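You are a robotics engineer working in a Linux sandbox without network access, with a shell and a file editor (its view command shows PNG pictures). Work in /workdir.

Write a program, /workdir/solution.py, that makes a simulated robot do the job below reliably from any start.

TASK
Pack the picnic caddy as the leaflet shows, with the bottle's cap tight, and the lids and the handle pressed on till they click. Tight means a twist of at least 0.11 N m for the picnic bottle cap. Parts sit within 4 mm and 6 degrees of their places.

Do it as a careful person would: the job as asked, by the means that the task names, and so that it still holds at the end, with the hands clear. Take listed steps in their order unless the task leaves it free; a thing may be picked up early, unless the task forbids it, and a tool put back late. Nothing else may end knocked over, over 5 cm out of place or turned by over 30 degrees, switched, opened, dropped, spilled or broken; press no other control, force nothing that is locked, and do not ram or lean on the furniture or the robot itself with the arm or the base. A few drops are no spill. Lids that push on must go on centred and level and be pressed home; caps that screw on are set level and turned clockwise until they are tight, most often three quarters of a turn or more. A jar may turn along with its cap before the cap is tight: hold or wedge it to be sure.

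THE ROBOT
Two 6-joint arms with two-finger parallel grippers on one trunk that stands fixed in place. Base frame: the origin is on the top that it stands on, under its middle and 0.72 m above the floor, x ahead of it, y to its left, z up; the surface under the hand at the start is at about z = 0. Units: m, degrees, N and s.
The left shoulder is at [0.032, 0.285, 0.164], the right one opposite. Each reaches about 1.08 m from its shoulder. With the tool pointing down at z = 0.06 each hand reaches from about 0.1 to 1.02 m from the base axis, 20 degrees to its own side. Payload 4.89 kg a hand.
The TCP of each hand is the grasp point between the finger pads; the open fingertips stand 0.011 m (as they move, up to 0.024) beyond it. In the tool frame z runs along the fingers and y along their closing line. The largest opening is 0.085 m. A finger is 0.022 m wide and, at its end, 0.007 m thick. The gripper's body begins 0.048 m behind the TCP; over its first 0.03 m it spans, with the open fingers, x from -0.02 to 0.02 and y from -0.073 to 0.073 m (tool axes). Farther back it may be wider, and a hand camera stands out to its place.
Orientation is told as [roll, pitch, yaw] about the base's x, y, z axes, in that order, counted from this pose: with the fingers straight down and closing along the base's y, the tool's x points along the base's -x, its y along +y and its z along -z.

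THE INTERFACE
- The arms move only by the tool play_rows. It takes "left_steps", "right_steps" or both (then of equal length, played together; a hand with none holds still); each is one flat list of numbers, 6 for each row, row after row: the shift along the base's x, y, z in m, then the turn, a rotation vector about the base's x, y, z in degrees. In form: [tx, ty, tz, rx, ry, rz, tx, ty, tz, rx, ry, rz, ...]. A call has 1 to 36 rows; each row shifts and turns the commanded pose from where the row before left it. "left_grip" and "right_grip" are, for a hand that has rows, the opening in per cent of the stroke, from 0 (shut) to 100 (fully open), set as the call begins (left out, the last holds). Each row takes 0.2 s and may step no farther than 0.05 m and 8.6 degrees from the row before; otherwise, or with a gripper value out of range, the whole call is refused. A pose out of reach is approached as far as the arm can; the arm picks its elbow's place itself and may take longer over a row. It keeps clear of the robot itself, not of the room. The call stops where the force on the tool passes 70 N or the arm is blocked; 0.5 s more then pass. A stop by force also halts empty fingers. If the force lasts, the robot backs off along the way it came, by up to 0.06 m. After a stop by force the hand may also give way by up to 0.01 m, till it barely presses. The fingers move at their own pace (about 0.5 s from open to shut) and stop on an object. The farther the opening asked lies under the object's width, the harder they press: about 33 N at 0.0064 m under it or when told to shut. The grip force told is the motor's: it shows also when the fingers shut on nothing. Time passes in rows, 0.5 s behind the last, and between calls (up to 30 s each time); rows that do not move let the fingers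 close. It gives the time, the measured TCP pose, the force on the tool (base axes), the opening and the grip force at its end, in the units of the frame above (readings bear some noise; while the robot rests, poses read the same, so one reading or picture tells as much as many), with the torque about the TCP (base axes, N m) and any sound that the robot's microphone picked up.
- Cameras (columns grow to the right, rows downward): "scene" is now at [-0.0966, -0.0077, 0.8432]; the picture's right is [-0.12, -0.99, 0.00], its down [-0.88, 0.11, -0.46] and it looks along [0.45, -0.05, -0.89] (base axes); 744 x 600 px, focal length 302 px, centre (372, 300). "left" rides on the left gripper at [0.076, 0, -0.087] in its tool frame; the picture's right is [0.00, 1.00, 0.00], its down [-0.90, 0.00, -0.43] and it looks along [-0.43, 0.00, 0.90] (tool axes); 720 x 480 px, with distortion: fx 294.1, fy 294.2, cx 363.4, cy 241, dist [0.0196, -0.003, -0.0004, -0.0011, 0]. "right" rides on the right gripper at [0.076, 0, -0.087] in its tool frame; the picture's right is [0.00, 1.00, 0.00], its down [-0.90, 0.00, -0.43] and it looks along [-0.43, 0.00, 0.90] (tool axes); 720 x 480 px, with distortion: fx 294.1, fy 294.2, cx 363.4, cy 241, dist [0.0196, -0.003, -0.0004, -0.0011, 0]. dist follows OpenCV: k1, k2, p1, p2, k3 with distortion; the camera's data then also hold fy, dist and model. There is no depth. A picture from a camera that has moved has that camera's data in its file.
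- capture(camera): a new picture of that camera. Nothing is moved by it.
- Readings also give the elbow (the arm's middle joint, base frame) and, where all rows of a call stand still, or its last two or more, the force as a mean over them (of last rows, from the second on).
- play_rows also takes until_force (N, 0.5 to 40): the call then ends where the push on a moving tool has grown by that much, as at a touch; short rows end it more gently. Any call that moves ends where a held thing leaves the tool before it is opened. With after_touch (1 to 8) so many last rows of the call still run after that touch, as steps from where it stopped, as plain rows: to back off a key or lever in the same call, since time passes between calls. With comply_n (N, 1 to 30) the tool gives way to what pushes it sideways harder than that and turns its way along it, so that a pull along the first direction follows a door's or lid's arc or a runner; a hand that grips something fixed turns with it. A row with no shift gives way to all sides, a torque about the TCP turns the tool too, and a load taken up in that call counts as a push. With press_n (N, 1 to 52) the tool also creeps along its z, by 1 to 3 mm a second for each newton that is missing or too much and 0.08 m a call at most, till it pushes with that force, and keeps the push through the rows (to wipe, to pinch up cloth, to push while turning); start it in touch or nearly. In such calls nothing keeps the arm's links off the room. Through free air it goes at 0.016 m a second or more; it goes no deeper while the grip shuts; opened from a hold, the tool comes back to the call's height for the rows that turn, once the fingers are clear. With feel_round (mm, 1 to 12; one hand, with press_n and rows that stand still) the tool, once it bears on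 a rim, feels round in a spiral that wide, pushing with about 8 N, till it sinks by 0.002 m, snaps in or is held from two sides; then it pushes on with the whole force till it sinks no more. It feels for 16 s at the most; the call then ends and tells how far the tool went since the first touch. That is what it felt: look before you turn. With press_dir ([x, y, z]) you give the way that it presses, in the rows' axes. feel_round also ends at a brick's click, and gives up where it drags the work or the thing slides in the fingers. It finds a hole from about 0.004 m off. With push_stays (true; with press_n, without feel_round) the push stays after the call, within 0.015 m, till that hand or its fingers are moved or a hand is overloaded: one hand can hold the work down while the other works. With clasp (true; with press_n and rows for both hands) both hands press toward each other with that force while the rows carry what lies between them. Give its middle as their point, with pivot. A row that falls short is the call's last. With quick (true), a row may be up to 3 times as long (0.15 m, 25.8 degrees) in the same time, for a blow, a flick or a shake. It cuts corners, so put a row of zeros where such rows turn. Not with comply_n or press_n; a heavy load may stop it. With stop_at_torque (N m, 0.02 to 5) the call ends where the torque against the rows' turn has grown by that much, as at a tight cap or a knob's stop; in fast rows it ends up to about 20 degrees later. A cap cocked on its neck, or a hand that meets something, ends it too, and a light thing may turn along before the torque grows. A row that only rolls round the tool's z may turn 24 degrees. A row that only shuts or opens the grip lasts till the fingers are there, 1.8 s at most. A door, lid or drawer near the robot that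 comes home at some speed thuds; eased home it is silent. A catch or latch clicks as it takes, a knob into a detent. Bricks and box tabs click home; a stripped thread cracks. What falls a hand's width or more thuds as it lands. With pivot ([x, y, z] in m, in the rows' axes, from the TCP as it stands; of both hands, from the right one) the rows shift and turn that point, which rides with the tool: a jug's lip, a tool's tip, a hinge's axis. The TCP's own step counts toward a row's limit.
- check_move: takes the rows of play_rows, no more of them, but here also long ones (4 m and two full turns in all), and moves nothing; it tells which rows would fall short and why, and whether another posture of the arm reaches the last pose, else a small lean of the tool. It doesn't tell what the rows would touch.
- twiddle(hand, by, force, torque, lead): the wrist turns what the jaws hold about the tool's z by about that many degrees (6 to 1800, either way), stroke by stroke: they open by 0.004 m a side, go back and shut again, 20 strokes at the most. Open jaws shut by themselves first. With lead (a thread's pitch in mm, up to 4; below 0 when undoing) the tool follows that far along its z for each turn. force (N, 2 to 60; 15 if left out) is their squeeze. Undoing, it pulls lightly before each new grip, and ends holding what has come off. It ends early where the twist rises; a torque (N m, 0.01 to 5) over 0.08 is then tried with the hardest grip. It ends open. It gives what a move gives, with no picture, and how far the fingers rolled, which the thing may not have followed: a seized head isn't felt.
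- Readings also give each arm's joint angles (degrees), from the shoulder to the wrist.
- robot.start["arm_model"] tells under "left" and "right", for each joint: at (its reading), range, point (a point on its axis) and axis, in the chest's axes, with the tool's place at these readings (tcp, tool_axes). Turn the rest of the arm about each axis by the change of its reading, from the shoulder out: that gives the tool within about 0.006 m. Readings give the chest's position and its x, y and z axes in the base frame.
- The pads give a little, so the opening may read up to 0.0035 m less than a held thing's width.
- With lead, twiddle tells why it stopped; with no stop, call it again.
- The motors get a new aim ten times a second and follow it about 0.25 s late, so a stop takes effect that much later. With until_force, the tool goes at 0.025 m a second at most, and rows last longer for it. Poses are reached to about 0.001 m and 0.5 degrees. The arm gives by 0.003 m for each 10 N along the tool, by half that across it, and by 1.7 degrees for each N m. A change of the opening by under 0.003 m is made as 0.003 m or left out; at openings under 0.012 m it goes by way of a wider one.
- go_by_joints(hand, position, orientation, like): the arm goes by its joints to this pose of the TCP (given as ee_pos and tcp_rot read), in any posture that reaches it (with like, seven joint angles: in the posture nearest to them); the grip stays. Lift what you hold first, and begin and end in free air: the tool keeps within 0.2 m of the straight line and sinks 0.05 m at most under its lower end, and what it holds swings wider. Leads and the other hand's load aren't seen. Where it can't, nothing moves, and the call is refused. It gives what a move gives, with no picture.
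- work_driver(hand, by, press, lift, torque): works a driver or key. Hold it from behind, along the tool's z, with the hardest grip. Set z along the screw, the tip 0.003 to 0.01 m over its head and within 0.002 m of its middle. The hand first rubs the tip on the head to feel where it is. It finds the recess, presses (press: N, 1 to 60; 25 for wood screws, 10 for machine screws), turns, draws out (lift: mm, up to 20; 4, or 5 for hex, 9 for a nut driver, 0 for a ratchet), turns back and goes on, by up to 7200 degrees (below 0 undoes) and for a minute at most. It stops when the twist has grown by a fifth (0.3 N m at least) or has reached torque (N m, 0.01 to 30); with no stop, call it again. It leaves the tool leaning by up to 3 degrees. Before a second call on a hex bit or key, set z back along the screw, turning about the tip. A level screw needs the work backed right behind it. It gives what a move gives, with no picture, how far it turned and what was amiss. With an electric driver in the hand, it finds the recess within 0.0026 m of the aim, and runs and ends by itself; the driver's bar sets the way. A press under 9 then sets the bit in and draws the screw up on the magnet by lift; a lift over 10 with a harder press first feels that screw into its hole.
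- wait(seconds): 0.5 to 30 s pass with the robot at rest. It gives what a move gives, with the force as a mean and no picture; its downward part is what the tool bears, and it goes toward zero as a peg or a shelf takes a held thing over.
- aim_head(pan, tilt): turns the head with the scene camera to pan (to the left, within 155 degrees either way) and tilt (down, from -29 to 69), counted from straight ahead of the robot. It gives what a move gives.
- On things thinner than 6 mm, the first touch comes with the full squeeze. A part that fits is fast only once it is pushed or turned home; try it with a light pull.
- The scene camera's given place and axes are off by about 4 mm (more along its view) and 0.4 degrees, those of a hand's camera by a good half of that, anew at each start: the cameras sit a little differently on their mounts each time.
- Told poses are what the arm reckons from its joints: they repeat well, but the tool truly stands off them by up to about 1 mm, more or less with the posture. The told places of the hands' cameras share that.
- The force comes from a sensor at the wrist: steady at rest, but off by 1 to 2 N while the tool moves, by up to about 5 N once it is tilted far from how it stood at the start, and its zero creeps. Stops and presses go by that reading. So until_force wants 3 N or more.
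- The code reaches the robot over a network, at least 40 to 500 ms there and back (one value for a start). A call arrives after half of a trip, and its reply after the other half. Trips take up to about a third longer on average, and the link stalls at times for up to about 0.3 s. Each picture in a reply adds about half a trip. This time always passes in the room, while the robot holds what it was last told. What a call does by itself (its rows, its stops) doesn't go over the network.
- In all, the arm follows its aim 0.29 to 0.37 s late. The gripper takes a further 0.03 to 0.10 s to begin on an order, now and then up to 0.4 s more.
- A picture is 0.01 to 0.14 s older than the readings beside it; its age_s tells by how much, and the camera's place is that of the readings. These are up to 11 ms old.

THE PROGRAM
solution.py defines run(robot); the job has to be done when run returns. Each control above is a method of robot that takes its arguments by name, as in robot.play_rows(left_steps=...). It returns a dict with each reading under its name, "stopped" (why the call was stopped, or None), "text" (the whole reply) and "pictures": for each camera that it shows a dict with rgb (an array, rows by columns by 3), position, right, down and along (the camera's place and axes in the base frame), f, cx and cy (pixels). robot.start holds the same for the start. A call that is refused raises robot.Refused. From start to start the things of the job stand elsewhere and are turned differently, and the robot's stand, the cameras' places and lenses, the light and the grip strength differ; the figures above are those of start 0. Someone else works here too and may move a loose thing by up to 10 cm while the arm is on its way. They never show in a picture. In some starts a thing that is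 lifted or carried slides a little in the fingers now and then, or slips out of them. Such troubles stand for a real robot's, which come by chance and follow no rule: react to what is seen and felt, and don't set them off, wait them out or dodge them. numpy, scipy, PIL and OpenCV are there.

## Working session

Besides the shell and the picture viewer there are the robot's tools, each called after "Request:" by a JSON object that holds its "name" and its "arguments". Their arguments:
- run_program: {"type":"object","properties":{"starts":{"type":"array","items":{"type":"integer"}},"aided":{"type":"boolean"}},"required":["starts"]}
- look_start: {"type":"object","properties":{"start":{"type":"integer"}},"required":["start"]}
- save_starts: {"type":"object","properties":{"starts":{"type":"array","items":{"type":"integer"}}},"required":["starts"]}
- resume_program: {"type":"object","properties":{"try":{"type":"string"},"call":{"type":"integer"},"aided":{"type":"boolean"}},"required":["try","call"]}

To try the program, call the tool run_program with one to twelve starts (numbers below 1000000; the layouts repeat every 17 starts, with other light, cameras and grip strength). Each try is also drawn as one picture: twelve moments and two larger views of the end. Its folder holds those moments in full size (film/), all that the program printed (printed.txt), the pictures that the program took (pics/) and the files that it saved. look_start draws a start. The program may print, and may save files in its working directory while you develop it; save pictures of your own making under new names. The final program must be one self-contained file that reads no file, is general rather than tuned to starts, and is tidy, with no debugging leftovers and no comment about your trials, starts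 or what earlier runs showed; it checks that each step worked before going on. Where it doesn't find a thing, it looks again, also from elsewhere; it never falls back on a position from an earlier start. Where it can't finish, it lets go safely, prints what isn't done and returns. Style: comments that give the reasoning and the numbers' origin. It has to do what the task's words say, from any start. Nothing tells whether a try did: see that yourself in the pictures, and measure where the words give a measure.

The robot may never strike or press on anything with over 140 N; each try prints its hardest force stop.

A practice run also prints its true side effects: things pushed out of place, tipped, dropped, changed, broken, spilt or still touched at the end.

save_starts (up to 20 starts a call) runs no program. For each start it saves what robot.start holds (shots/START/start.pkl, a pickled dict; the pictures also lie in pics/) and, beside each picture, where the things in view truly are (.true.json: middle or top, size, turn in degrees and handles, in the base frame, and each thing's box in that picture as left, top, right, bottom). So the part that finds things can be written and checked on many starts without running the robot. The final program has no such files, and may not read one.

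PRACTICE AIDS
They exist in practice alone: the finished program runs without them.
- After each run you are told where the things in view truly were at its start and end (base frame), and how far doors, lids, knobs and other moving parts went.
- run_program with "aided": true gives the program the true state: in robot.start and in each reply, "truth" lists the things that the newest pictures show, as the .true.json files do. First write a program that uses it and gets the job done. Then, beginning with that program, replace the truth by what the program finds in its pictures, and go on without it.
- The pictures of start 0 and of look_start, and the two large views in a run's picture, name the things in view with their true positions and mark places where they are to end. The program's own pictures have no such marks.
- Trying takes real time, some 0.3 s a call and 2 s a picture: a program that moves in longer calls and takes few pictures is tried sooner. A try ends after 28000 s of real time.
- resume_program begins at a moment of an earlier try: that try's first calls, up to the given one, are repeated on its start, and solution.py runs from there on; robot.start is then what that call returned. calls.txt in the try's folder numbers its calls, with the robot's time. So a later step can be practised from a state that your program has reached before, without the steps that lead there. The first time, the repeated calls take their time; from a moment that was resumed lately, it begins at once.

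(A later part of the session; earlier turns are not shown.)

```bash
cd /workdir && cat src/20_parts.py src/30_room.py src/40_plan.py
```

```text
# ======================================================================================
# The things of the job
# ======================================================================================
class Solid:
    """A round or a square solid, given by sections (half x, half y, height) and its y, in mm."""

    def __init__(self, is_round, sections, y=0.0):
        self.is_round, self.offset = is_round, np.array([0, y * MM, 0])
        self.half_x, self.half_y, self.z = np.array(sections, float).T * MM

    def distance(self, points):
        x, y, z = np.moveaxis(points - self.offset, -1, 0)
        half_x = np.interp(z, self.z, self.half_x)
        if self.is_round:
            beyond = [np.hypot(x, y) - half_x]
        else:
            beyond = [abs(x) - half_x, abs(y) - np.interp(z, self.z, self.half_y)]
        beyond = np.array(beyond + [np.maximum(self.z[0] - z, z - self.z[-1])])
        return np.linalg.norm(np.maximum(beyond, 0), axis=0) + np.minimum(beyond.max(0), 0)

    def skin(self):
        """Points on the solid's sides, at most 12 mm apart in height."""
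        z = np.linspace(self.z[0], self.z[-1], int(np.ptp(self.z) / 0.012) + 2)
        angles = np.radians(np.arange(0, 360, 22.5))
        ring = np.stack([np.cos(angles), np.sin(angles)], 1)
        if not self.is_round:
            ring /= abs(ring).max(1, keepdims=True)
        half = np.stack([np.interp(z, self.z, self.half_x), np.interp(z, self.z, self.half_y)], 1)
        return np.c_[(half[:, None] * ring).reshape(-1, 2), np.repeat(z, len(ring))] + self.offset


class Loop:
    """A round bar bent to a rectangle with round corners, upright along x. The sizes (mm) are
    those of the bar's middle line, and the bar's radius."""

    is_round = False

    def __init__(self, half_x, bottom, top, corner, radius):
        self.middle, self.corner, self.radius = (bottom + top) / 2 * MM * UP, corner * MM, radius * MM
        self.inner = np.array([half_x - corner, (top - bottom) / 2 - corner]) * MM
        self.z = np.array([bottom - radius, top + radius]) * MM
        angles = np.radians(np.arange(5, 366, 10))
        out = np.stack([np.cos(angles), np.sin(angles)], 1)
        arcs = self.inner * np.sign(out) + self.corner * out
        run = np.r_[0, np.cumsum(np.linalg.norm(np.diff(arcs, axis=0), axis=1))]
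        x, z = (np.interp(np.arange(40) / 40 * run[-1], run, values) for values in arcs.T)
        self.line = np.stack([x, 0 * x, z], 1) + self.middle
        self.tangents = unit(np.roll(self.line, -1, axis=0) - np.roll(self.line, 1, axis=0))

    def distance(self, points):
        beyond = abs(points - self.middle)[..., ::2] - self.inner
        aside = np.linalg.norm(np.maximum(beyond, 0), axis=-1) + np.minimum(beyond.max(-1), 0) - self.corner
        return np.hypot(aside, points[..., 1]) - self.radius

    def skin(self):
        across = np.array([0.0, 1.0, 0.0])
        return np.vstack([self.line + self.radius * out for out in (across, -across, np.cross(across, self.tangents))])


def lathe(*profile):
    return Solid(True, [(radius, radius, z) for radius, z in profile])


def block(half_x, half_y, bottom, top):
    return Solid(False, [(half_x, half_y, bottom), (half_x, half_y, top)])


# Shapes in mm, measured in close pictures. A thing's origin is the middle of its foot; flat
# parts are wide along their x.
SHAPES = {
    "caddy": [block(120, 80, 0, 36)],
    "bottle": [lathe((27.9, 0), (27.9, 120), (15.8, 145), (15.8, 166))],
    "cap": [lathe((20.5, 0), (20.5, 20.5))],
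    "beaker": [lathe((23.5, 0), (23.5, 30)), lathe((27.2, 30), (27.2, 67))],
    "small tub": [lathe((21.2, 0), (21.2, 49.5))],
    "medium tub": [lathe((24.2, 0), (24.2, 59.5))],
    "large tub": [lathe((27.2, 0), (27.2, 69.5))],
    "small lid": [lathe((24.2, 0), (24.2, 13))],
    "medium lid": [lathe((27.2, 0), (27.2, 13))],
    "large lid": [lathe((30.2, 0), (30.2, 13))],
    "fork": [Solid(False, [(6, 2.5, 0), (6, 2.5, 70), (4, 2, 94), (12, 2, 104), (10.7, 1.2, 136)])],
    "spoon": [Solid(False, [(6, 2.5, 0), (6, 2.5, 70), (4, 2, 98)]),
              Solid(False, [(4, 0.5, 98), (11, 0.5, 105), (14, 0.5, 117), (11, 0.5, 130), (4, 0.5, 137)], y=-3)],
    "handle": [block(14, 3.5, 0, 152), block(21, 12, 26, 30), Loop(44, 158, 195, 12, 5.5)],
    "rack": [block(27, 16, 0, 29)],  # the wood round one flat part's slot
    "leaflet": [Solid(False, [(210, 96.5, 0), (210, 3, 265)])],
    "gift box": [block(125, 85, 0, 210)],
    "wall": [block(10, 1500, 0, 1500)],
    "next bench": [block(600, 300, 0, 300)],  # beside the table, with cartons on it
}
SIZES = ("small", "medium", "large")
TUBS = tuple(size + " tub" for size in SIZES)
LIDS = tuple(size + " lid" for size in SIZES)
FLAT = ("fork", "spoon", "handle")
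ENDS_ALIKE = ("cap",) + TUBS + LIDS  # their outline does not tell which end is the open one
PARTS = ["bottle", "cap", "beaker", "beaker", "spoon", "fork", *TUBS, *LIDS, "handle"]  # in the leaflet's order

# The caddy's x runs to the right of the leaflet's view from above, its y to the back.
# Wells are (x, y, radius) and slots (x, y, half x, half y), measured on the caddy's top.
WELLS = {"bottle": (-80, 40, 29.0), "beaker": (80, 40, 24.4), "small tub": (-80, -43, 22.1),
         "medium tub": (0, -43, 25.1), "large tub": (80, -43, 28.1)}
SLOTS = {"fork": (-22, 50, 6.5, 3.03), "spoon": (22, 50, 6.5, 3.03), "handle": (0, 0, 15.5, 4.35)}
CADDY_TOP, WELL_FLOOR = 0.036, 0.006


class Thing:
    def __init__(self, kind, pose):
        self.kind, self.pose, self.shape = kind, pose, SHAPES[kind]
        self.is_round = self.shape[0].is_round
        self.height = self.shape[-1].z[-1]
        self.skin = np.vstack([solid.skin() for solid in self.shape])
        self.bound = np.linalg.norm(self.skin - self.height / 2 * UP, axis=1).max()

    @property
    def middle(self):
        return apply(self.pose, self.height / 2 * UP)

    def distance(self, points, far=0.1):
        """Signed distance of points from the thing; beyond far it is not worked out."""
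        result = np.full(points.shape[:-1], far)
        near = ((points - self.middle) ** 2).sum(-1) < (self.bound + far) ** 2
        if near.any():
            local = (points[near] - self.pose[:3, 3]) @ self.pose[:3, :3]
            result[near] = np.min([solid.distance(local) for solid in self.shape], 0)
        return result


# ======================================================================================
# Clearance and paths
# ======================================================================================
def box_points(x, y, z):
    """Points on the surface of a box (ranges in m), at most 14 mm apart."""
    axes = [np.linspace(low, high, int((high - low) / 0.014) + 2) for low, high in (x, y, z)]
    grid = np.stack(np.meshgrid(*axes), -1).reshape(-1, 3)
    return grid[((grid == grid.min(0)) | (grid == grid.max(0))).any(1)]


def gripper_boxes(opening):
    """The gripper as boxes in the tool's frame: those of the two pads, then all the others.
    The task's figures are completed by pictures of one hand taken with the other."""
    face, tip = opening / 2, tip_reach(opening)
    span = 0.063 + 0.012 * opening / STROKE

    def both_sides(x, y, z):
        return [(x, y, z), (x, (-y[1], -y[0]), z)]

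    pads = (both_sides((-0.011, 0.011), (face, face + 0.007), (tip - 0.006, tip))
            + both_sides((-0.011, 0.011), (face, face + 0.013), (tip - 0.038, tip - 0.006)))
    rest = both_sides((-0.02, 0.02), (face, face + 0.033), (tip - 0.062, tip - 0.038))  # knuckles
    rest += [((-0.02, 0.02), (-span, span), (-0.09, tip - 0.062)),  # links and palm
             ((0.065, 0.105), (-0.021, 0.021), (-0.117, -0.078)),  # camera
             ((-0.058, -0.03), (-0.017, 0.017), (-0.122, -0.082))]  # box across from the camera
    return pads, rest


@functools.lru_cache(maxsize=64)
def gripper_points(opening):
    return [np.vstack([box_points(*box) for box in boxes]) for boxes in gripper_boxes(opening)]


def along_links(links):
    """Middles and radii of balls that fill an arm's links, from the shoulder on."""
    counts = {1: 5, 2: 10, 3: 5, 4: 11, 5: 5, 6: 4, 7: 6}  # enough for a ball every 40 to 50 mm
    index = np.repeat(list(counts), list(counts.values()))
    share = np.concatenate([np.linspace(0, 1, n) for n in counts.values()])[:, None]
    return links[:, index, 0] * (1 - share) + links[:, index, 1] * share, LINK_RADII[index], index


def capsule_distance(points, ends, radius):
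    """Distance of points (N x P x 3) from a capsule, or from one capsule for each N."""
    start, axis = ends[..., None, 0, :], ends[..., None, 1, :] - ends[..., None, 0, :]
    offset = points - start
    share = np.clip((offset * axis).sum(-1) / (axis * axis).sum(-1), 0, 1)
    return np.linalg.norm(offset - share[..., None] * axis, axis=-1) - radius


# The robot's own head post as capsules: foot, bracket, pole and head.
POST = [(np.array(ends), radius) for ends, radius in (
    ([[0, 0, 0], [0, 0, 0.04]], 0.052), ([[-0.12, 0, 0.09], [0.05, 0, 0.09]], 0.033),
    ([[-0.012, 0, 0.1], [-0.165, 0, 0.79]], 0.022), ([[-0.17, 0, 0.85], [-0.12, 0, 0.85]], 0.09))]


def arm_capsules(hand, joints):
    """An idle arm as capsules; fat ones stand for its gripper and camera."""
    poses, links = arm_chain(hand, joints)
    gripper = [([[0, -0.045, -0.06], [0, 0.045, -0.06]], 0.04), ([[0, -0.04, 0], [0, 0.04, 0]], 0.025),
               ([[-0.04, 0, -0.1], [0.085, 0, -0.1]], 0.033)]
    return list(zip(links[0], LINK_RADII)) + [(apply(poses[0], ends), radius) for ends, radius in gripper]


def carried(poses, points):
    """Points of the tool's frame in the base frame, for each of the poses."""
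    return points @ poses[:, :3, :3].transpose(0, 2, 1) + poses[:, None, :3, 3]


class Sweep:
    """Judges postures of one arm: with this opening and load, among these things and capsules."""

    # What the models may be off by: the pads are known best, the arms' housings worst.
    HAND_DOUBT, ARM_DOUBT, ROBOT_DOUBT = 0.003, 0.008, 0.012
    AMPLE = 0.025  # more room than this earns nothing
    CRUISE = 0.09  # hands and loads cross over the tallest tub, in case someone has moved it

    def __init__(self, hand, things, capsules, opening=STROKE, load=None):
        self.hand, self.things, self.capsules, self.load = hand, things, capsules, load
        self.pads, self.body = gripper_points(round(opening, 3))

    def slack(self, joints):
        """Spare room (N x 5) of the pads, the rest of the hand, the arm and the load among the
        things, and of all these against the robot itself."""
        poses, links = arm_chain(self.hand, joints)
        balls, radii, index = along_links(links)
        pads, body = carried(poses, self.pads), carried(poses, self.body)
        load = pads if self.load is None else carried(poses, self.load)
        groups = [(pads, 0.0), (body, self.HAND_DOUBT), (balls, radii + self.ARM_DOUBT), (load, 0.0)]
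        slack = np.full((len(poses), 5), self.AMPLE)
        for column, (points, size) in enumerate(groups):
            for thing in self.things:
                gaps = thing.distance(points, np.max(size) + self.AMPLE) - size
                slack[:, column] = np.minimum(slack[:, column], gaps.min(1))
        for column in (1, 2):
            points, size = groups[column]
            slack[:, column] = np.minimum(slack[:, column], (points[..., 2] - size).min(1))
        # Pads and loads work right at the table, so for them it only counts once they are in it.
        for column in (0, 3):
            lowest = groups[column][0][..., 2].min(1)
            slack[:, column] = np.where(lowest < 0.0015, lowest - 0.0015, slack[:, column])
        hand = np.concatenate([pads[:, ::3], body[:, ::2], load[:, ::5]], 1)
        points = np.concatenate([hand, balls], 1)
        sizes = np.r_[np.zeros(hand.shape[1]), radii]
        gaps = [(capsule_distance(points, *capsule) - sizes).min(1) for capsule in self.capsules]
        outer = np.r_[np.ones(hand.shape[1], bool), index >= 6]  # what can meet the arm's own links
        for link in range(3):
            gaps.append((capsule_distance(points[:, outer], links[:, link], LINK_RADII[link]) - sizes[outer]).min(1))
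        gaps.append(capsule_distance(hand, links[:, 4], LINK_RADII[4]).min(1))
        slack[:, 4] = np.minimum(np.min(gaps, 0) - self.ROBOT_DOUBT, self.AMPLE)
        return slack

    def strain(self, joints):
        """For each posture 0 with ample room, growing as it shrinks, infinite with none."""
        slack = self.slack(joints)
        return np.where(slack.min(1) > 0, ((1 - slack / self.AMPLE) ** 2).sum(1), np.inf)

    def route(self, start, goal, vias=()):
        """A path of joint angles from start to goal, or None: straight up, across by the joints
        and straight down. Low ones are preferred, since a load then has least to fall."""
        ends = arm_chain(self.hand, [start, goal])[0]
        hanging = np.vstack([self.pads, self.body] + ([] if self.load is None else [self.load]))
        lowest = self.CRUISE + (ends[:, 2, 3] - carried(ends, hanging)[..., 2].min(1)).max()
        least = np.minimum(self.slack([start, goal]).min(0), 0) - 0.001  # it may begin in a tight spot
        for via in [()] + [(joints,) for joints in vias]:
            best, best_cost = None, np.inf
            for height in max(lowest, ends[:, 2, 3].min()) + np.arange(0, 0.42, 0.05):
                (up, up_ok), (down, down_ok) = (solve_joints(self.hand, upright_line(end, height)) for end in ends)
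                if not (up_ok[1:].all() and down_ok[1:].all()):
                    break
                up[0], down[0] = start, goal
                path = fine_path(self.hand, np.vstack([up, *via, down[::-1]]))
                cost = len(path) / 100
                if cost > best_cost:
                    break
                slack = self.slack(path)
                cost += ((1 - slack / self.AMPLE) ** 2).sum() / 20
                if cost < best_cost and (slack > least).all():
                    best, best_cost = path, cost
            if best is not None:
                return best
        return None


def upright_line(pose, height):
    """Poses from this one straight up to that height."""
    rise = max(height - pose[2, 3], 0.0)
    return np.array([shifted(pose, step * UP) for step in np.linspace(0, rise, int(np.ceil(rise / 0.03)) + 1)])


def fine_path(hand, corners):
    """Joint angles along straight lines between the corners, so close together that the tool
    and the wrist step by about 15 mm or 5 degrees at most."""
    poses, links = arm_chain(hand, corners)
    path = [corners[0]]
    for i, (start, end) in enumerate(itertools.pairwise(corners)):
        swing = np.radians(abs(end - start)[0]) * np.linalg.norm(links[i:i + 2, 7, 0] - links[0, 0, 1], axis=1).max()
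        shift = np.linalg.norm(poses[i + 1, :3, 3] - poses[i, :3, 3])
        count = int(np.ceil(max(max(swing, shift) / 0.015, abs(end - start).max() / 5, 1)))
        path.extend(np.linspace(start, end, count + 1)[1:])


def posture(hand_turn, reach, height, roll=0.0):
    """Joint angles with the first and the last joint as given and the tool pointing down, so far
    out from the arm's base and so high."""
    offset = SHOULDER_OUT - ELBOW_BACK + WRIST_OUT
    joints = solve_joints("right", frame([ARM_BASE[0] + reach, ARM_BASE[1] + offset, height], TOOL_DOWN))[0][0]
    joints[0], joints[5] = hand_turn, roll
    return joints


# ======================================================================================
# Choosing a hand and a grip
# ======================================================================================
class Grip:
    """A way to hold a part: where it is so wide (mm), with the pads' lowest corner so high on it
    (mm), the tool leaning about the closing line (above 0: the camera's side sinks). The part's
    axis passes 8 mm behind the fingertips, unless the pads may only reach so far past it (mm)."""

    def __init__(self, width, low, lean, spins, cost, past=None):
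        self.width, self.low, self.lean, self.spins = width * MM, low * MM, lean, spins
        self.cost = cost + abs(lean) / (25 if lean > 0 else 18)  # plumb is best, and sees best
        self.approach = min(self.width + 0.022, STROKE)
        self.release = min(self.width + 0.012, STROKE)
        cos, sin = np.cos(np.radians(lean)), abs(np.sin(np.radians(lean)))
        deep = 0.008 if past is None else (past * MM - 0.011 * cos) / sin
        self.touch = (self.low + deep * cos + 0.011 * sin) * UP  # where the two axes cross
        self.ahead = tip_reach(self.width - 0.002) - deep  # how far that is from the TCP

    def tool(self, spin):
        """The tool's pose in the part's frame."""
        axes = rot_z(spin) @ rot_y(-self.lean) @ TOOL_DOWN
        return frame(self.touch - self.ahead * axes[:, 2], axes)


def grips(width, low, leans, spins=np.arange(0, 360, 10), cost=0.0, past=None):
    return [Grip(width, low, lean, spins, cost, past) for lean in sorted({*leans, *(-lean for lean in leans)})]


# Parts are taken near their top, so that the pads stay over the caddy when they are home. The
# grips at 45 degrees and more also serve to stand a part up that lies on its side. A flat part is
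# then taken by the edges of its stem, with a corner of the pads just clear of the table.
BY_FACES, BY_EDGES = (0, 180), (90, 270)
GRIPS = {
    "bottle": grips(32, 147, (0, 20, 40)) + grips(56, 88, (45, 60), cost=0.5),
    "cap": grips(41, 5, (0, 15, 30, 45)),
    "beaker": grips(54, 46, (0, 20, 45)),
    "small tub": grips(42, 36, (0, 20, 45)),
    "medium tub": grips(48, 42, (0, 20, 45)),
    "large tub": grips(54, 50, (0, 20, 45)),
    "small lid": grips(49, 3, (0, 15, 30, 45)),
    "medium lid": grips(55, 3, (0, 15, 30, 45)),
    "large lid": grips(61, 3, (0, 15, 30, 45)),
    "fork": grips(4, 108, (0, 10, 20, 30), BY_FACES) + grips(12, 48, (40, 50, 60), BY_EDGES, 3, past=0.8),
    "spoon": grips(6, 106, (0, 10, 20, 30), BY_FACES) + grips(12, 48, (40, 50, 60), BY_EDGES, 3, past=0.8),
    "handle": grips(11.5, 184, (0, 10, 20, 30), BY_FACES) + grips(28, 105, (40, 50, 60), BY_EDGES, 3, past=5),
}
HOVER = 0.055  # over a grip: the fingertips clear the part by 30 mm and the camera sees all of it


class Plan:
    """One hand's tool poses at the part and at its goal, and the paths that lead there."""

    def __init__(self, part, hand, grip, pick, place, cost):
        self.part, self.hand, self.grip, self.pick, self.place, self.cost = part, hand, grip, pick, place, cost
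        self.park = self.approach = self.onward = None  # filled in by find_paths

    def is_like(self, other):
        """Whether both bring the same hand from nearly the same side."""
        return self.hand == other.hand and abs(self.pick - other.pick)[:3, :3].max() < 0.4


def pose_strain(hand, things, capsules, poses, stages):
    """The worst strain of each tool pose over stages of (height above it, opening)."""
    # The hand comes and goes straight from above: it has to point down, with a level closing line.
    total = np.where((poses[:, 2, 2] < -0.45) & (abs(poses[:, 2, 1]) < 0.15), 0.0, np.inf)
    for rise, opening in stages:
        live = np.flatnonzero(np.isfinite(total))
        joints, reachable = solve_joints(hand, [shifted(pose, rise * UP) for pose in poses[live]])
        total[live[~reachable]] = np.inf
        if reachable.any():
            strain = Sweep(hand, things, capsules, opening).strain(joints[reachable])
            # Spare range on every joint leaves room for the corrections that a close look asks for.
            spare = np.minimum(joints - JOINT_LOW, JOINT_HIGH - joints)[reachable].min(1)
            strain += np.maximum(1 - spare / 12, 0)
            total[live[reachable]] = np.maximum(total[live[reachable]], strain)
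    return total


def foot_is_hidden(part, tool, things):
    """Whether the camera of a hand that holds a flat part cannot see the edges of its foot."""
    stem = part.shape[0]
    edges = np.array([[1, 0, 0], [-1, 0, 0]]) * stem.half_x[0]
    return hidden(apply(part.pose, edges), apply(tool, CAMERA_PLACE), things + [part]).all()


def transfer_plans(things, part, goal, rise, choices=None):
    """The ways to take the part to the goal pose, which it enters from so high above, with one
    of the choices of grip."""
    others = [thing for thing in things if thing is not part]
    plans = []
    for hand, grip in itertools.product(HANDS, choices or GRIPS[part.kind]):
        tools = np.array([grip.tool(spin) for spin in grip.spins])
        picks, places = part.pose @ tools, goal @ tools
        fixed = POST + arm_capsules(OTHER[hand], np.zeros(6))[:1]  # of the other arm, just its column
        pick_strain = pose_strain(hand, others, fixed, picks, [(0, grip.approach), (0, grip.width), (HOVER, STROKE)])
        if np.isinf(pick_strain).all():
            continue
        place_strain = pose_strain(hand, others, fixed, places, [(0, grip.release), (rise, grip.width)])
        if part.is_round:  # its turn about its own axis is free, so each end takes its best
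            pairs = itertools.product(spread_best(pick_strain), spread_best(place_strain))
        else:  # the slots leave half a millimetre, so the foot has to be steered by sight
            pairs = zip(range(len(tools)), range(len(tools)))
            waiting = Thing(part.kind, shifted(goal, rise * UP))
            place_strain += [1.5 * foot_is_hidden(waiting, waiting.pose @ tool, others) for tool in tools]
        for i, j in pairs:
            # A short reach makes for a stiff and true arm, and leaves the other one in peace.
            reach = sum(np.linalg.norm(pose[:2, 3] - (ARM_BASE * MIRROR[hand])[:2]) for pose in (picks[i], places[j]))
            cost = pick_strain[i] + place_strain[j] + grip.cost + reach
            plans.append(Plan(part, hand, grip, picks[i], places[j], cost))
    return [plan for plan in plans if np.isfinite(plan.cost)]


def smoothed(strain):
    """The strain of each spin with a little of its neighbours', which favours the middle of a free range."""
    return strain + 0.1 * sum(np.roll(np.minimum(strain, 4), step) for step in (-2, -1, 1, 2))


def spread_best(strain):
    """The best of 36 spins, and the best that is at least 60 degrees from it."""
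    score = smoothed(strain)
    first = score.argmin()
    far = abs(wrap(10.0 * (np.arange(len(score)) - first))) >= 60
    return first, np.where(far, score, np.inf).argmin()


PARK_REACH, PARK_HEIGHT = 0.2, 0.7  # an idle hand waits folded up, above the other arm's wrist
DETOURS = [posture(turn, reach, height) for reach, height in ((0.4, 0.45), (0.25, 0.6)) for turn in (0, 40, -40)]


def find_paths(plan, things, joints, rise):
    """Fills in the path that takes the other arm out of the way, the one to the hover over the
    part and the one from the part to its goal. Tells whether there are such paths."""
    part, hand, idle, grip = plan.part, plan.hand, OTHER[plan.hand], plan.grip
    others = [thing for thing in things if thing is not part]
    stops = [shifted(plan.pick, HOVER * UP), plan.pick, shifted(plan.place, rise * UP), plan.place]
    stops = solve_joints(hand, stops)[0]
    load = apply(np.linalg.inv(plan.pick) @ part.pose, part.skin)
    turn, roll = joints[idle][[0, 5]]
    parks = [posture(to, PARK_REACH, PARK_HEIGHT, roll) for to in np.r_[turn, np.arange(-110, 50, 15)]]
    costs = [Sweep(hand, [], arm_capsules(idle, park), grip.approach).strain(stops).max()
             + Sweep(idle, things, POST).strain([park])[0] + abs(park[0] - turn) / 400
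             + max(park[0] + 20, 0) / 100 for park in parks]  # turned outward it is least in the way
    for index in np.argsort(costs)[:4]:
        if np.isinf(costs[index]):
            break
        capsules = POST + arm_capsules(idle, parks[index])
        plan.park = Sweep(idle, things, POST + arm_capsules(hand, joints[hand])).route(joints[idle], parks[index])
        if plan.park is None:
            continue
        plan.approach = Sweep(hand, things, capsules).route(joints[hand], stops[0], DETOURS)
        if plan.approach is None:
            continue
        carry = Sweep(hand, others, capsules, grip.width, load).route(stops[0], stops[2], DETOURS)
        if carry is not None:
            plan.onward = np.vstack([stops[1], carry, stops[3]])
            return True
    return False
```

```bash
cd /workdir && cat src/50_see.py src/60_find.py
```

```text
# ======================================================================================
# Pictures
# ======================================================================================
class Camera:
    """What is learnt about one hand's camera: its pose in the tool's frame and its colour cast.
    The place told with a picture is only a first guess: against the told tool it wanders by
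    over a millimetre as the wrist rolls, which a camera that is screwed on cannot do."""

    def __init__(self, picture, tool):
        axes = np.stack([picture["right"], picture["down"], picture["along"]], 1)
        self.seat = np.linalg.inv(tool) @ frame(picture["position"], Rotation.from_matrix(axes).as_matrix())
        self.greys = []

    def balanced(self, rgb):
        """The picture scaled so that the grey table reads 1 in every channel."""
        sample = rgb[::6, ::6].reshape(-1, 3) + 1.0
        grey = sample[(sample.min(1) > 45) & (sample.max(1) < 1.35 * sample.min(1))]
        level = np.median(grey if len(grey) > 200 else sample, axis=0)
        if len(grey) > 200 or not self.greys:
            self.greys.append(level / level.mean())
        return (rgb / (np.median(self.greys, axis=0) * level.mean())).astype(np.float32)


# Colours as ranges of log(red / green) and log(green / blue), wide enough for shade and gloss.
COLOURS = {"green": ((-0.7, -0.04), (0.16, 2.5)), "orange": ((0.34, 2.5), (0.1, 2.5)),
           "yellow": ((0.05, 0.42), (0.45, 2.5)), "cream": ((0.0, 0.24), (0.045, 0.3)),
           "olive": ((-0.5, 0.02), (0.14, 2.5)),
           "steel": ((-0.09, 0.07), (-0.1, 0.06)), "paper": ((-0.03, 0.14), (-0.04, 0.14))}
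COLOUR_OF = {"caddy": "orange", "handle": "orange", "spoon": "yellow", "cap": "cream", "beaker": "cream",
             "leaflet": "paper", "fork": "olive", **dict.fromkeys(TUBS, "steel"),
             **dict.fromkeys(("bottle", "gift box") + LIDS, "green")}


class View:
    """A hand camera's picture, with all that is needed to lay a model over it."""

    def __init__(self, camera, picture, tool, opening, capsules):
        self.camera, self.lens, self.tool = camera, picture, tool
        self.rgb = camera.balanced(picture["rgb"])
        self.size = np.array(self.rgb.shape[1::-1])
        self.cache = {}
        self.free_depth = self.paint_robot(opening, capsules)

    @property
    def pose(self):
        return self.tool @ self.camera.seat

    def project(self, points, pose=None):
        """Pixels and depths of points in the base frame (OpenCV's lens model)."""
        pose = self.pose if pose is None else pose
        x, y, depth = np.moveaxis((points - pose[:3, 3]) @ pose[:3, :3], -1, 0)
        x, y = x / np.maximum(depth, 0.01), y / np.maximum(depth, 0.01)
        k1, k2, p1, p2, _ = self.lens["dist"]
        r2 = np.minimum(x * x + y * y, 3.0)  # far outside the picture the polynomial would fold back
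        scale = 1 + r2 * (k1 + k2 * r2)
        column = self.lens["f"] * (x * scale + 2 * p1 * x * y + p2 * (r2 + 2 * x * x)) + self.lens["cx"]
        row = self.lens["fy"] * (y * scale + 2 * p2 * x * y + p1 * (r2 + 2 * y * y)) + self.lens["cy"]
        return np.stack([column, row], -1), depth

    def paint_robot(self, opening, capsules):
        """For each pixel, how far the camera sees before the robot itself is in the way."""
        free = np.full(self.rgb.shape[:2], 9.0, np.float32)
        balls = [(*self.project(middle), radius) for ends, radius in capsules
                 for middle in np.linspace(*ends, int(np.linalg.norm(ends[1] - ends[0]) / 0.03) + 2)]
        for pixel, depth, radius in sorted(balls, key=lambda ball: -ball[1]):
            if depth > 0.1 and abs(pixel).max() < 1500:
                cv2.circle(free, pixel.astype(int), int(1.1 * self.lens["f"] * radius / depth), depth, -1)
        pads, rest = gripper_boxes(opening)
        for box in pads + rest[:2] + [((-0.02, 0.02), (-0.075, 0.075), (-0.06, -0.048))]:
            corners = apply(self.tool, list(itertools.product(*box)))
            hull = cv2.convexHull(self.project(corners)[0].astype(np.int32))
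            cv2.fillConvexPoly(free, hull, 0)
            cv2.polylines(free, [hull], True, 0, 7)  # a few pixels for what the boxes are off by
        free[:4], free[-4:], free[:, :4], free[:, -4:] = 0, 0, 0, 0
        return free

    def without(self, things):
        """This view with the known things blanked out, so that they cannot pass for others."""
        view = copy.copy(self)
        view.free_depth = self.free_depth.copy()
        for thing in things:
            for solid in thing.shape if thing.kind in COLOUR_OF else ():
                pixels, depths = self.project(apply(thing.pose, solid.skin()))
                if (depths > 0.03).any():
                    hull = cv2.convexHull(pixels[depths > 0.03].astype(np.int32))
                    cv2.fillConvexPoly(view.free_depth, hull, 0)
                    cv2.polylines(view.free_depth, [hull], True, 0, 5)
        return view

    def at(self, image, pixels):
        column, row = np.moveaxis(np.clip(pixels + 0.5, 0, self.size - 1).astype(int), -1, 0)
        return image[row, column]

    def shows(self, pixels, depths):
        return (depths > 0.03) & (depths < self.at(self.free_depth, pixels))

    def coloured(self, kind, pixels, spread=0):
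        """Whether the picture has this kind of thing's colour within spread of the pixels, from 0 to 1."""
        colour = COLOUR_OF[kind]
        if colour not in self.cache:
            log = np.log(cv2.GaussianBlur(self.rgb, (0, 0), 1.0) + 0.04)  # the offset calms dark grain
            mask = cv2.inRange(-np.diff(log, axis=2), *np.array(COLOURS[colour]).T)
            self.cache[colour] = cv2.GaussianBlur(mask, (0, 0), 1.0)
        return self.at(cv2.dilate(self.cache[colour], np.ones((2 * spread + 1,) * 2)), pixels) / 255

    def edges(self, pixels, blur):
        """The edges' direction within about blur of the pixels, as the cosine and sine of twice the
        normal's angle. Their length saturates, so that a faint rim counts like a bold one."""
        if blur not in self.cache:
            smooth = cv2.GaussianBlur(self.rgb, (0, 0), 0.7)
            across, down = (cv2.Sobel(smooth, -1, *order, scale=1 / 8) for order in ((1, 0), (0, 1)))
            xx, yy, xy = (cv2.GaussianBlur((a * b).mean(2), (0, 0), blur)
                          for a, b in ((across, across), (down, down), (across, down)))
            grain = 3 * np.median(xx + yy) + 1e-4
            self.cache[blur] = (127 * np.dstack([xx - yy, 2 * xy]) / (xx + yy + grain)[..., None]).astype(np.int8)
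        return self.at(self.cache[blur], pixels) / 127


def place_camera_by_fingers(views):
    """A first measure, good to about 1 mm, of where the camera of these views sits on its hand:
    the open fingers are all that stays dark in every one of them."""
    view = views[0]
    brightest = cv2.GaussianBlur(np.max([each.rgb.mean(2) for each in views], axis=0), (0, 0), 1.0)
    dark = np.argwhere(brightest < 0.6)[:, ::-1]  # the fingers read 0.3 and the table 1
    corners = apply(view.tool, [[0.011, -0.041, 0.0055], [0.011, 0.041, 0.0055]])  # the pads' rounded ones
    expected, found = view.project(corners)[0], []
    for pixel, inward in zip(expected, (1, -1)):
        near = dark[np.linalg.norm(dark - pixel, axis=1) < 30]
        if len(near) == 0:
            return
        reach = near @ [inward, -1]
        found.append(near[reach >= reach.max() - 2].mean(0))
    slopes = [(view.project(corners, view.pose @ frame(MM * axis))[0] - expected).ravel() for axis in np.eye(3)]
    shift = np.linalg.lstsq(np.transpose(slopes), (found - expected).ravel(), rcond=None)[0]
    if np.linalg.norm(shift) < 12:  # mm; more than that is no fault of the mount
        view.camera.seat = view.camera.seat @ frame(MM * shift)


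# ======================================================================================
# Laying a thing's outline over the pictures
# ======================================================================================
def ring_edge(middle, radius, cap, count, hollow=False):
    """Rows (point, tangent, the normals of the two faces that meet) along a round edge."""
    angles = 2 * np.pi * (np.arange(count) + 0.5) / count
    out = np.stack([np.cos(angles), np.sin(angles), 0 * angles], 1)
    return np.stack([middle + radius * out, np.cross(UP, out), cap + 0 * out, -out if hollow else out], 1)


def straight_edge(start, end, first, second):
    """The same along a straight edge; its corners are left out."""
    length = np.linalg.norm(end - start)
    count = int(np.clip(length / 0.005, min(length / 0.0015, 3), 14))
    points = start + (end - start) * (np.arange(count)[:, None] + 0.7) / (count + 0.4)
    return np.stack([points, *(unit(v) + 0 * points for v in (end - start, first, second))], 1)


def square_edges(solid, middle=(0, 0, 0), hollow=False):
    """The edges of a square solid: up its corners and round its two ends. Of a hole, its mouth."""
    signs = np.array([[1, 1], [-1, 1], [-1, -1], [1, -1]])
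    corners = middle + solid.offset + np.array([np.c_[signs * (x, y), np.full(4, z)]
                                                for x, y, z in zip(solid.half_x, solid.half_y, solid.z)])
    following = np.roll(corners, -1, axis=1)
    faces = np.cross(following[:-1] - corners[:-1], corners[1:] - corners[:-1]) * (-1 if hollow else 1)
    edges = [straight_edge(corners[-1, i], following[-1, i], UP, faces[-1, i]) for i in range(4)]
    if not hollow:
        edges += [straight_edge(corners[0, i], following[0, i], -UP, faces[0, i]) for i in range(4)]
        edges += [straight_edge(corners[level, i], corners[level + 1, i], faces[level, i - 1], faces[level, i])
                  for level in range(len(faces)) for i in range(4)]
    return edges


# Inner radii of the open rims: without them a fit takes a rim's inner edge for its outer one.
RIM_INSIDE = {"beaker": 0.0243, "bottle": 0.0132, "small tub": 0.0199, "medium tub": 0.0229, "large tub": 0.0259}


@functools.cache
def sharp_edges(kind):
    edges = []
    for solid in SHAPES[kind]:
        if solid.is_round:
            edges += [ring_edge(solid.z[0] * UP, solid.half_x[0], -UP, 20)]
            if solid is SHAPES[kind][-1]:
                edges += [ring_edge(solid.z[-1] * UP, solid.half_x[-1], UP, 48)]
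        elif isinstance(solid, Solid):
            edges += square_edges(solid)
    if kind in RIM_INSIDE:
        edges += [ring_edge(SHAPES[kind][-1].z[-1] * UP, RIM_INSIDE[kind], UP, 32, hollow=True)]
    if kind == "caddy":
        for x, y, radius in WELLS.values():
            edges += [ring_edge([x * MM, y * MM, CADDY_TOP], radius * MM, UP, 32, hollow=True)]
        for x, y, half_x, half_y in SLOTS.values():
            edges += square_edges(block(half_x, half_y, -1, 0), [x * MM, y * MM, CADDY_TOP], hollow=True)
    return np.concatenate(edges)


def outline(kind, eyes, step=1):
    """A thing's edges as seen from eyes (N x 3, in its own frame): points, tangents, directions
    into the thing (N x S x 3 each) and whether each faces the eye."""
    point, tangent, first, second = sharp_edges(kind)[::step].transpose(1, 0, 2)
    sight = eyes[:, None] - point
    faces = np.array([(sight * first).sum(-1), (sight * second).sum(-1)]) > 0
    # The edges of a flat part lie too close together to be told apart, but for its contour.
    facing = faces[0] ^ faces[1] if kind in FLAT else faces[0] | faces[1]
    pieces = [(point + 0 * sight, tangent + 0 * sight, -first - second + 0 * sight, facing)]
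    for solid in SHAPES[kind]:  # round sides have their edges where the line of sight grazes them
        if isinstance(solid, Loop):
            line, tangent = (np.tile(values[::step], (2, 1)) for values in (solid.line, solid.tangents))
            across = np.cross(tangent, unit(eyes[:, None] - line)) * np.repeat([1, -1], len(line) // 2)[:, None]
            out = unit(across)
            pieces.append((line + solid.radius * out, tangent + 0 * out, -out, np.linalg.norm(across, axis=-1) > 0.3))
        elif solid.is_round:
            count = max(int(np.ptp(solid.z) / 0.007 / step), 1)
            z = np.tile(solid.z[0] + np.ptp(solid.z) * (np.arange(count) + 0.5) / count, 2)
            radius = np.interp(z, solid.z, solid.half_x)
            slope = (np.interp(z + 1e-5, solid.z, solid.half_x) - radius) / 1e-5
            cosine = (radius + slope * (eyes[:, 2:] - z)) / np.maximum(np.hypot(eyes[:, :1], eyes[:, 1:2]), 1e-6)
            angle = np.arctan2(eyes[:, 1:2], eyes[:, :1]) + np.repeat([1, -1], count) * np.arccos(cosine.clip(-1, 1))
            out = np.stack([np.cos(angle), np.sin(angle), 0 * angle], -1)
            pieces.append((radius[:, None] * out + z[:, None] * UP, slope[:, None] * out + UP, -out, abs(cosine) < 0.9))
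    return [np.concatenate(part, axis=1) for part in zip(*pieces)]


def drawn(view, kind, poses, step=1):
    """The outline of a thing at each of the poses in a view: its points in the thing's frame,
    their pixels, the outward normals in the picture and whether each can show."""
    eyes = ((view.pose[:3, 3] - poses[:, :3, 3])[:, None] @ poses[:, :3, :3])[:, 0]
    points, tangents, inward, facing = outline(kind, eyes, step)
    pixels, depths = view.project(carried(poses, points))
    along = unit(view.project(carried(poses, points + 1e-4 * tangents))[0] - pixels)
    # Seen from the eye, the thing lies on this side of its edge.
    side = np.sign((np.cross(points - eyes[:, None], tangents) * inward).sum(-1))
    normals = side[..., None] * np.stack([along[..., 1], -along[..., 0]], -1)
    return points, pixels, normals, facing & view.shows(pixels, depths)


def rough_scores(kind, poses, views, blur, step):
    """For many poses, the share of the outline that has an edge nearby and the colour within."""
    hits, counts = np.zeros(len(poses)), np.zeros(len(poses))
    for view in views:
        pixels, depths = view.project(carried(poses, [[0, 0, SHAPES[kind][-1].z[-1] / 2]])[:, 0])
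        framed = np.flatnonzero((depths > 0.05) & (depths < 0.75) & (abs(pixels / view.size - 0.5) < 0.6).all(1))
        for batch in np.array_split(framed, len(framed) // 500 + 1):
            _, pixels, normals, seen = drawn(view, kind, poses[batch], step)
            x, y = np.moveaxis(normals, -1, 0)
            edge = view.edges(pixels, blur)
            match = (edge[..., 0] * (x * x - y * y) + edge[..., 1] * 2 * x * y).clip(-0.3, 1)
            hits[batch] += (seen * match * view.coloured(kind, pixels - blur * normals, blur)).sum(1)
            counts[batch] += seen.sum(1)
    return hits / (counts + 40 / step)  # the added count keeps a glimpse from scoring high


def hidden(points, eye, things):
    """Whether the line of sight to each point passes through one of the things."""
    reach = np.r_[0.003, 0.006, np.arange(0.01, 0.1, 0.005), np.arange(0.1, 0.4, 0.01)]
    sight = eye - points
    rays = points[:, None] + np.minimum(reach, np.linalg.norm(sight, axis=1)[:, None])[..., None] * unit(sight)[:, None]
    return np.any([(thing.distance(rays, 0.0) < -0.0006).any(1) for thing in things], axis=0)


def find_edges(view, kind, pixels, normals, reach):
    """Looks along each normal, up to reach pixels, for an edge with the thing's colour within.
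    Gives how far out it lies and how sure it is (0 to 1)."""
    offsets = np.arange(-reach - 1, reach + 1.1, 0.5)
    line = pixels[:, None] + offsets[:, None] * normals[:, None]
    beside = normals[:, None, ::-1] * [1, -1]
    profile = np.mean([cv2.remap(view.rgb, (line + side * beside).astype(np.float32), None, cv2.INTER_CUBIC)
                       for side in (-1, 0, 1)], axis=0)
    slope = np.sqrt(((profile[:, 2:] - profile[:, :-2]) ** 2).mean(2))
    before, here, after = slope[:, :-2], slope[:, 1:-1], slope[:, 2:]
    offsets = offsets[2:-2]
    colour, beyond = (view.coloured(kind, line[:, 2:-2] + side * normals[:, None]) for side in (-1.5, 1.5))
    if kind in FLAT:  # its other side is within reach too; there the colour lies beyond the edge
        colour = colour * (colour >= beyond)
    # A step of 5 % of the table's brightness in one pixel stands well clear of the grain.
    sure = (here >= before) & (here > after)
    sure = sure * here ** 2 / (here ** 2 + 0.035 ** 2) * np.minimum(0.15 + 1.5 * colour, 1)
    best = (sure * here ** 0.3 * np.exp(-0.5 * (offsets / reach) ** 2)).argmax(1)
    before, here, after, sure = (values[np.arange(len(best)), best] for values in (before, here, after, sure))
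    return offsets[best] + 0.25 * ((after - before) / np.maximum(2 * here - before - after, 1e-9)).clip(-1, 1), sure


def nudge(change):
    """A small change of pose from shifts in mm and turns in degrees."""
    return frame(change[:3] * MM, Rotation.from_rotvec(change[3:], degrees=True).as_matrix())


SEAT_DOUBT = np.array([2.5, 2.5, 2.5, 0.3, 0.3, 0.3])  # mm and degrees, as the task tells


def fit(thing, views, things, doubt, reaches=(4, 2, 1.5), basis=None, calibrate=False):
    """The pose, near the thing's own, at which its outline lies best on the edges in the views.
    Doubt tells how far it may be off (mm, degrees) along and about the axes of the basis, its own
    by default. With calibrate, the seat of the views' camera is fitted too. Also gives the share
    of the visible outline that then lies on an edge, and the number of visible points."""
    basis = thing.pose if basis is None else basis
    within = np.linalg.inv(basis) @ thing.pose
    doubt = np.r_[doubt, SEAT_DOUBT * calibrate]
    free = np.flatnonzero(doubt)
    change = np.zeros(12)
    others = [other for other in things if other is not thing]

    def pose_of(change):
        return basis @ nudge(change[:6]) @ within

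    def misses(change):
        pose, seat = pose_of(change), nudge(change[6:])
        return np.concatenate([((view.project(apply(pose, points), view.pose @ seat)[0] - found) * normals).sum(1)
                               for view, points, normals, found, _ in matches])

    for reach in reaches:
        pose, matches = pose_of(change), []
        for view in views:
            points, _, normals, seen = (part[0] for part in drawn(view, thing.kind, pose[None]))
            if seen.sum() >= 4:
                seen[seen] = ~hidden(apply(pose, points[seen]), view.pose[:3, 3], others + [Thing(thing.kind, pose)])
            if seen.sum() >= 4:
                pixels = view.project(apply(pose, points[seen]), view.pose @ nudge(change[6:]))[0]
                offsets, sure = find_edges(view, thing.kind, pixels, normals[seen], reach)
                matches.append((view, points[seen], normals[seen], pixels + offsets[:, None] * normals[seen], sure))
        if not matches:
            return thing.pose, 0.0, 0
        sure = np.concatenate([match[-1] for match in matches])
        miss = misses(change)
        slopes = np.stack([(misses(change + 0.01 * np.eye(12)[i]) - miss) / 0.01 for i in free], 1)
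        step = np.zeros(len(free))
        for scale in np.geomspace(reach, reach / 4, 5):  # stray edges lose their weight by and by
            weights = sure / (1 + ((miss + slopes @ step) / scale) ** 2) ** 2
            prior = doubt[free] ** -2.0
            step = -np.linalg.solve(slopes.T * weights @ slopes + np.diag(prior),
                                    slopes.T * weights @ miss + prior * change[free])
        change[free] += step
    share = (sure * np.exp(-0.5 * (misses(change) / 0.8) ** 2)).mean()
    if calibrate:
        views[0].camera.seat = views[0].camera.seat @ nudge(change[6:])
    return pose_of(change), share, len(sure)


# ======================================================================================
# Finding things on the table
# ======================================================================================
TABLE = np.array([[-0.1, -0.9], [0.85, 0.9]])  # corners of what the arms can reach and see
RACK_FLOOR = 0.005  # flat parts stand so high in their racks


# A thing stands as it was laid out, has fallen over on the table, or lies on or against other things.
STANDING, FALLEN, ASKEW = range(3)


def resting_poses(kind, manner):
    """The poses in which a thing may rest in this manner, with its middle over the origin."""
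    thing = Thing(kind, np.eye(4))

    def on_table(tilt, roll):
        axes = rot_y(tilt) @ rot_z(roll)
        return frame(-(thing.skin @ axes[2]).min() * UP - thing.height / 2 * axes[:, 2] * [1, 1, 0], axes)

    faces = [90, -90] if kind == "spoon" else [90]
    if manner == STANDING:
        return [frame(RACK_FLOOR * UP * (kind in FLAT))]
    if manner == FALLEN:  # at the slope that brings its middle lowest
        return [min((on_table(tilt, face) for tilt in np.arange(86, 94, 0.5)),
                    key=lambda pose: apply(pose, thing.height / 2 * UP)[2]) for face in faces]
    tilts = np.arange(0, 91 if kind in ENDS_ALIKE else 181, 15)
    return [shifted(on_table(tilt, face), rise * UP) for tilt in tilts for face in faces
            for rise in np.arange(0, 0.08, 0.009)]  # up to the top of a packed tub


def placed(rests, spots):
    """The poses at the spots (x, y, yaw, index of the resting pose)."""
    poses = np.tile(np.eye(4), (len(spots), 1, 1))
    poses[:, :3, :3] = Rotation.from_euler("z", spots[:, 2:3], degrees=True).as_matrix()
    poses[:, :2, 3] = spots[:, :2]
    return poses @ np.array(rests)[spots[:, 3].astype(int)]


def in_rack(part):
    return part.kind in FLAT and lean_of(part.pose) < 5 and part.pose[2, 3] < 2 * RACK_FLOOR


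def rack_of(part):
    return Thing("rack", frame(part.pose[:3, 3] * [1, 1, 0], rot_z(yaw_of(part.pose))))


def settle(thing, views, things, reaches, askew=False):
    """Fits a thing that can only slide about, or has some play in its rack, or may lie anyhow."""
    if askew:
        return fit(thing, views, things, [6, 6, 6, 8, 8, 8], reaches, frame(thing.middle))
    if in_rack(thing):
        # A single view is that of the hand about to take it, edge on: it tells nothing sideways.
        sideways = 6.0 if len(views) > 1 else 0.0
        return fit(thing, views, things + [rack_of(thing)], [sideways, 4, 0, 1.5, sideways / 8, 3], reaches)
    turn = 0.0 if thing.is_round and lean_of(thing.pose) < 5 else 6.0
    return fit(thing, views, things, [6, 6, 0, 0, 0, turn], reaches, frame(thing.middle))


def likely_middles(kind, middles, views, things):
    """Which of the points are free and have this kind's colour in most of the views that show them."""
    votes, seen = np.zeros(len(middles)), np.zeros(len(middles))
    for view in views:
        pixels, depths = view.project(middles)
        shows = view.shows(pixels, depths) & (depths < 0.75)
        votes += shows * view.coloured(kind, pixels, 4)
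        seen += shows
    return np.all([thing.distance(middles) > 0.003 for thing in things if thing.kind != "rack"]
                  + [seen > 0, votes > 0.55 * seen], axis=0)


def candidates(kind, manner, views, things, region):
    """Where in the region a thing of this kind may rest, as (score, thing), from a coarse grid
    of spots, a finer one round the best of these and a fit at the best of those."""
    rests = resting_poses(kind, manner)
    models = [Thing(kind, rest) for rest in rests]
    step = np.clip(models[0].bound / 9, 0.007, 0.02)
    grid = np.stack(np.meshgrid(*(np.arange(low, high, step) for low, high in region.T)), -1).reshape(-1, 2)
    turning = manner != STANDING or not models[0].is_round
    extent = np.linalg.norm(apply(rests[-1], models[0].skin)[:, :2], axis=1).max()
    turn = min(np.degrees(step / extent), 20) if turning else 360.0
    # Of a part that looks the same from behind, the side toward the robot is taken as its front.
    yaws = np.arange(-180, 180 if manner != STANDING or kind == "caddy" else 0, turn)
    spots = []
    for index, model in enumerate(models):
        middles = np.c_[grid, np.full(len(grid), model.middle[2])]
        likely = likely_middles(kind, middles, views, things)
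        if manner == ASKEW:  # something has to hold it up
            likely &= np.any([thing.distance(middles) < model.bound for thing in things], axis=0)
        spots += [np.c_[grid[likely], np.tile([yaw, index], (likely.sum(), 1))] for yaw in yaws]
    spots = np.vstack(spots)
    if len(spots) == 0:
        return []
    blur = 3 if step < 0.012 else 6
    scores = np.concatenate([rough_scores(kind, placed(rests, batch), views, blur, 4)
                             for batch in np.array_split(spots, len(spots) // 50000 + 1)])
    around = np.array(list(itertools.product((-1, 0, 1), (-1, 0, 1), (-1, 0, 1) if turning else (0,), (0,))))
    spots = (spots[np.argsort(-scores)[:120], None] + around * [step, step, turn, 0] / 3).reshape(-1, 4)
    poses = placed(rests, spots)
    scores = rough_scores(kind, poses, views, blur // 2 + 1, 2)
    found = []
    while len(found) < 5 and scores.max() > 0.15:
        best = scores.argmax()
        thing = Thing(kind, poses[best])
        thing.pose, share, count = settle(thing, views, things, (blur + 2, 3, 2, 1.5), manner == ASKEW)
        found.append((share * count / (count + 0.5 * len(sharp_edges(kind))), thing))
        apart = abs(poses - poses[best])
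        scores[(apart[:, :3, 3].max(1) < 0.015) & (apart[:, :3, :3].max((1, 2)) < 0.5)] = 0
    return found


def overlap(first, second):
    points = np.vstack([apply(first.pose, first.skin), first.middle])
    return second.distance(points).min() < -0.003 or first.distance(second.middle[None]).min() < 0


# Things that can be taken for one another compete; the boldest come first and explain away
# edges that would mislead the search for the faint steel tubs.
RIVALS = [("caddy",), ("gift box",), ("leaflet",), ("bottle",), ("handle",), ("spoon",), ("fork",),
          ("beaker", "cap"), LIDS, TUBS]
LEAST_SCORE = 0.3  # true things score 0.35 to 0.7 and chance edges up to 0.25


def search(wanted, views, things, manners, region=TABLE):
    """Looks for things of the wanted kinds (a list, with repeats) and gives those it finds. The
    less usual manners of resting are only tried while there is no convincing find."""
    wanted, found = list(wanted), []
    for kinds in RIVALS:
        offers = []
        for manner, kind in itertools.product(manners, kinds):
            convincing = sum(score > 1.5 * LEAST_SCORE and thing.kind == kind for score, thing in offers)
            if wanted.count(kind) > convincing and (manner == STANDING or kind in PARTS):
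                # The known things are blanked out, but for the caddy where something may lie on it.
                known = [thing for thing in things + found if manner != ASKEW or thing.kind != "caddy"]
                offers += candidates(kind, manner, [view.without(known) for view in views], things + found, region)
        if DEBUG: DEBUG(offers)
        for score, thing in sorted(offers, key=lambda offer: -offer[0]):
            solid = [other for other in things + found if other.kind not in ("rack", "caddy")]
            if score > LEAST_SCORE and thing.kind in wanted and not any(overlap(thing, other) for other in solid):
                wanted.remove(thing.kind)
                found.append(thing)
    return found
DEBUG=None
```

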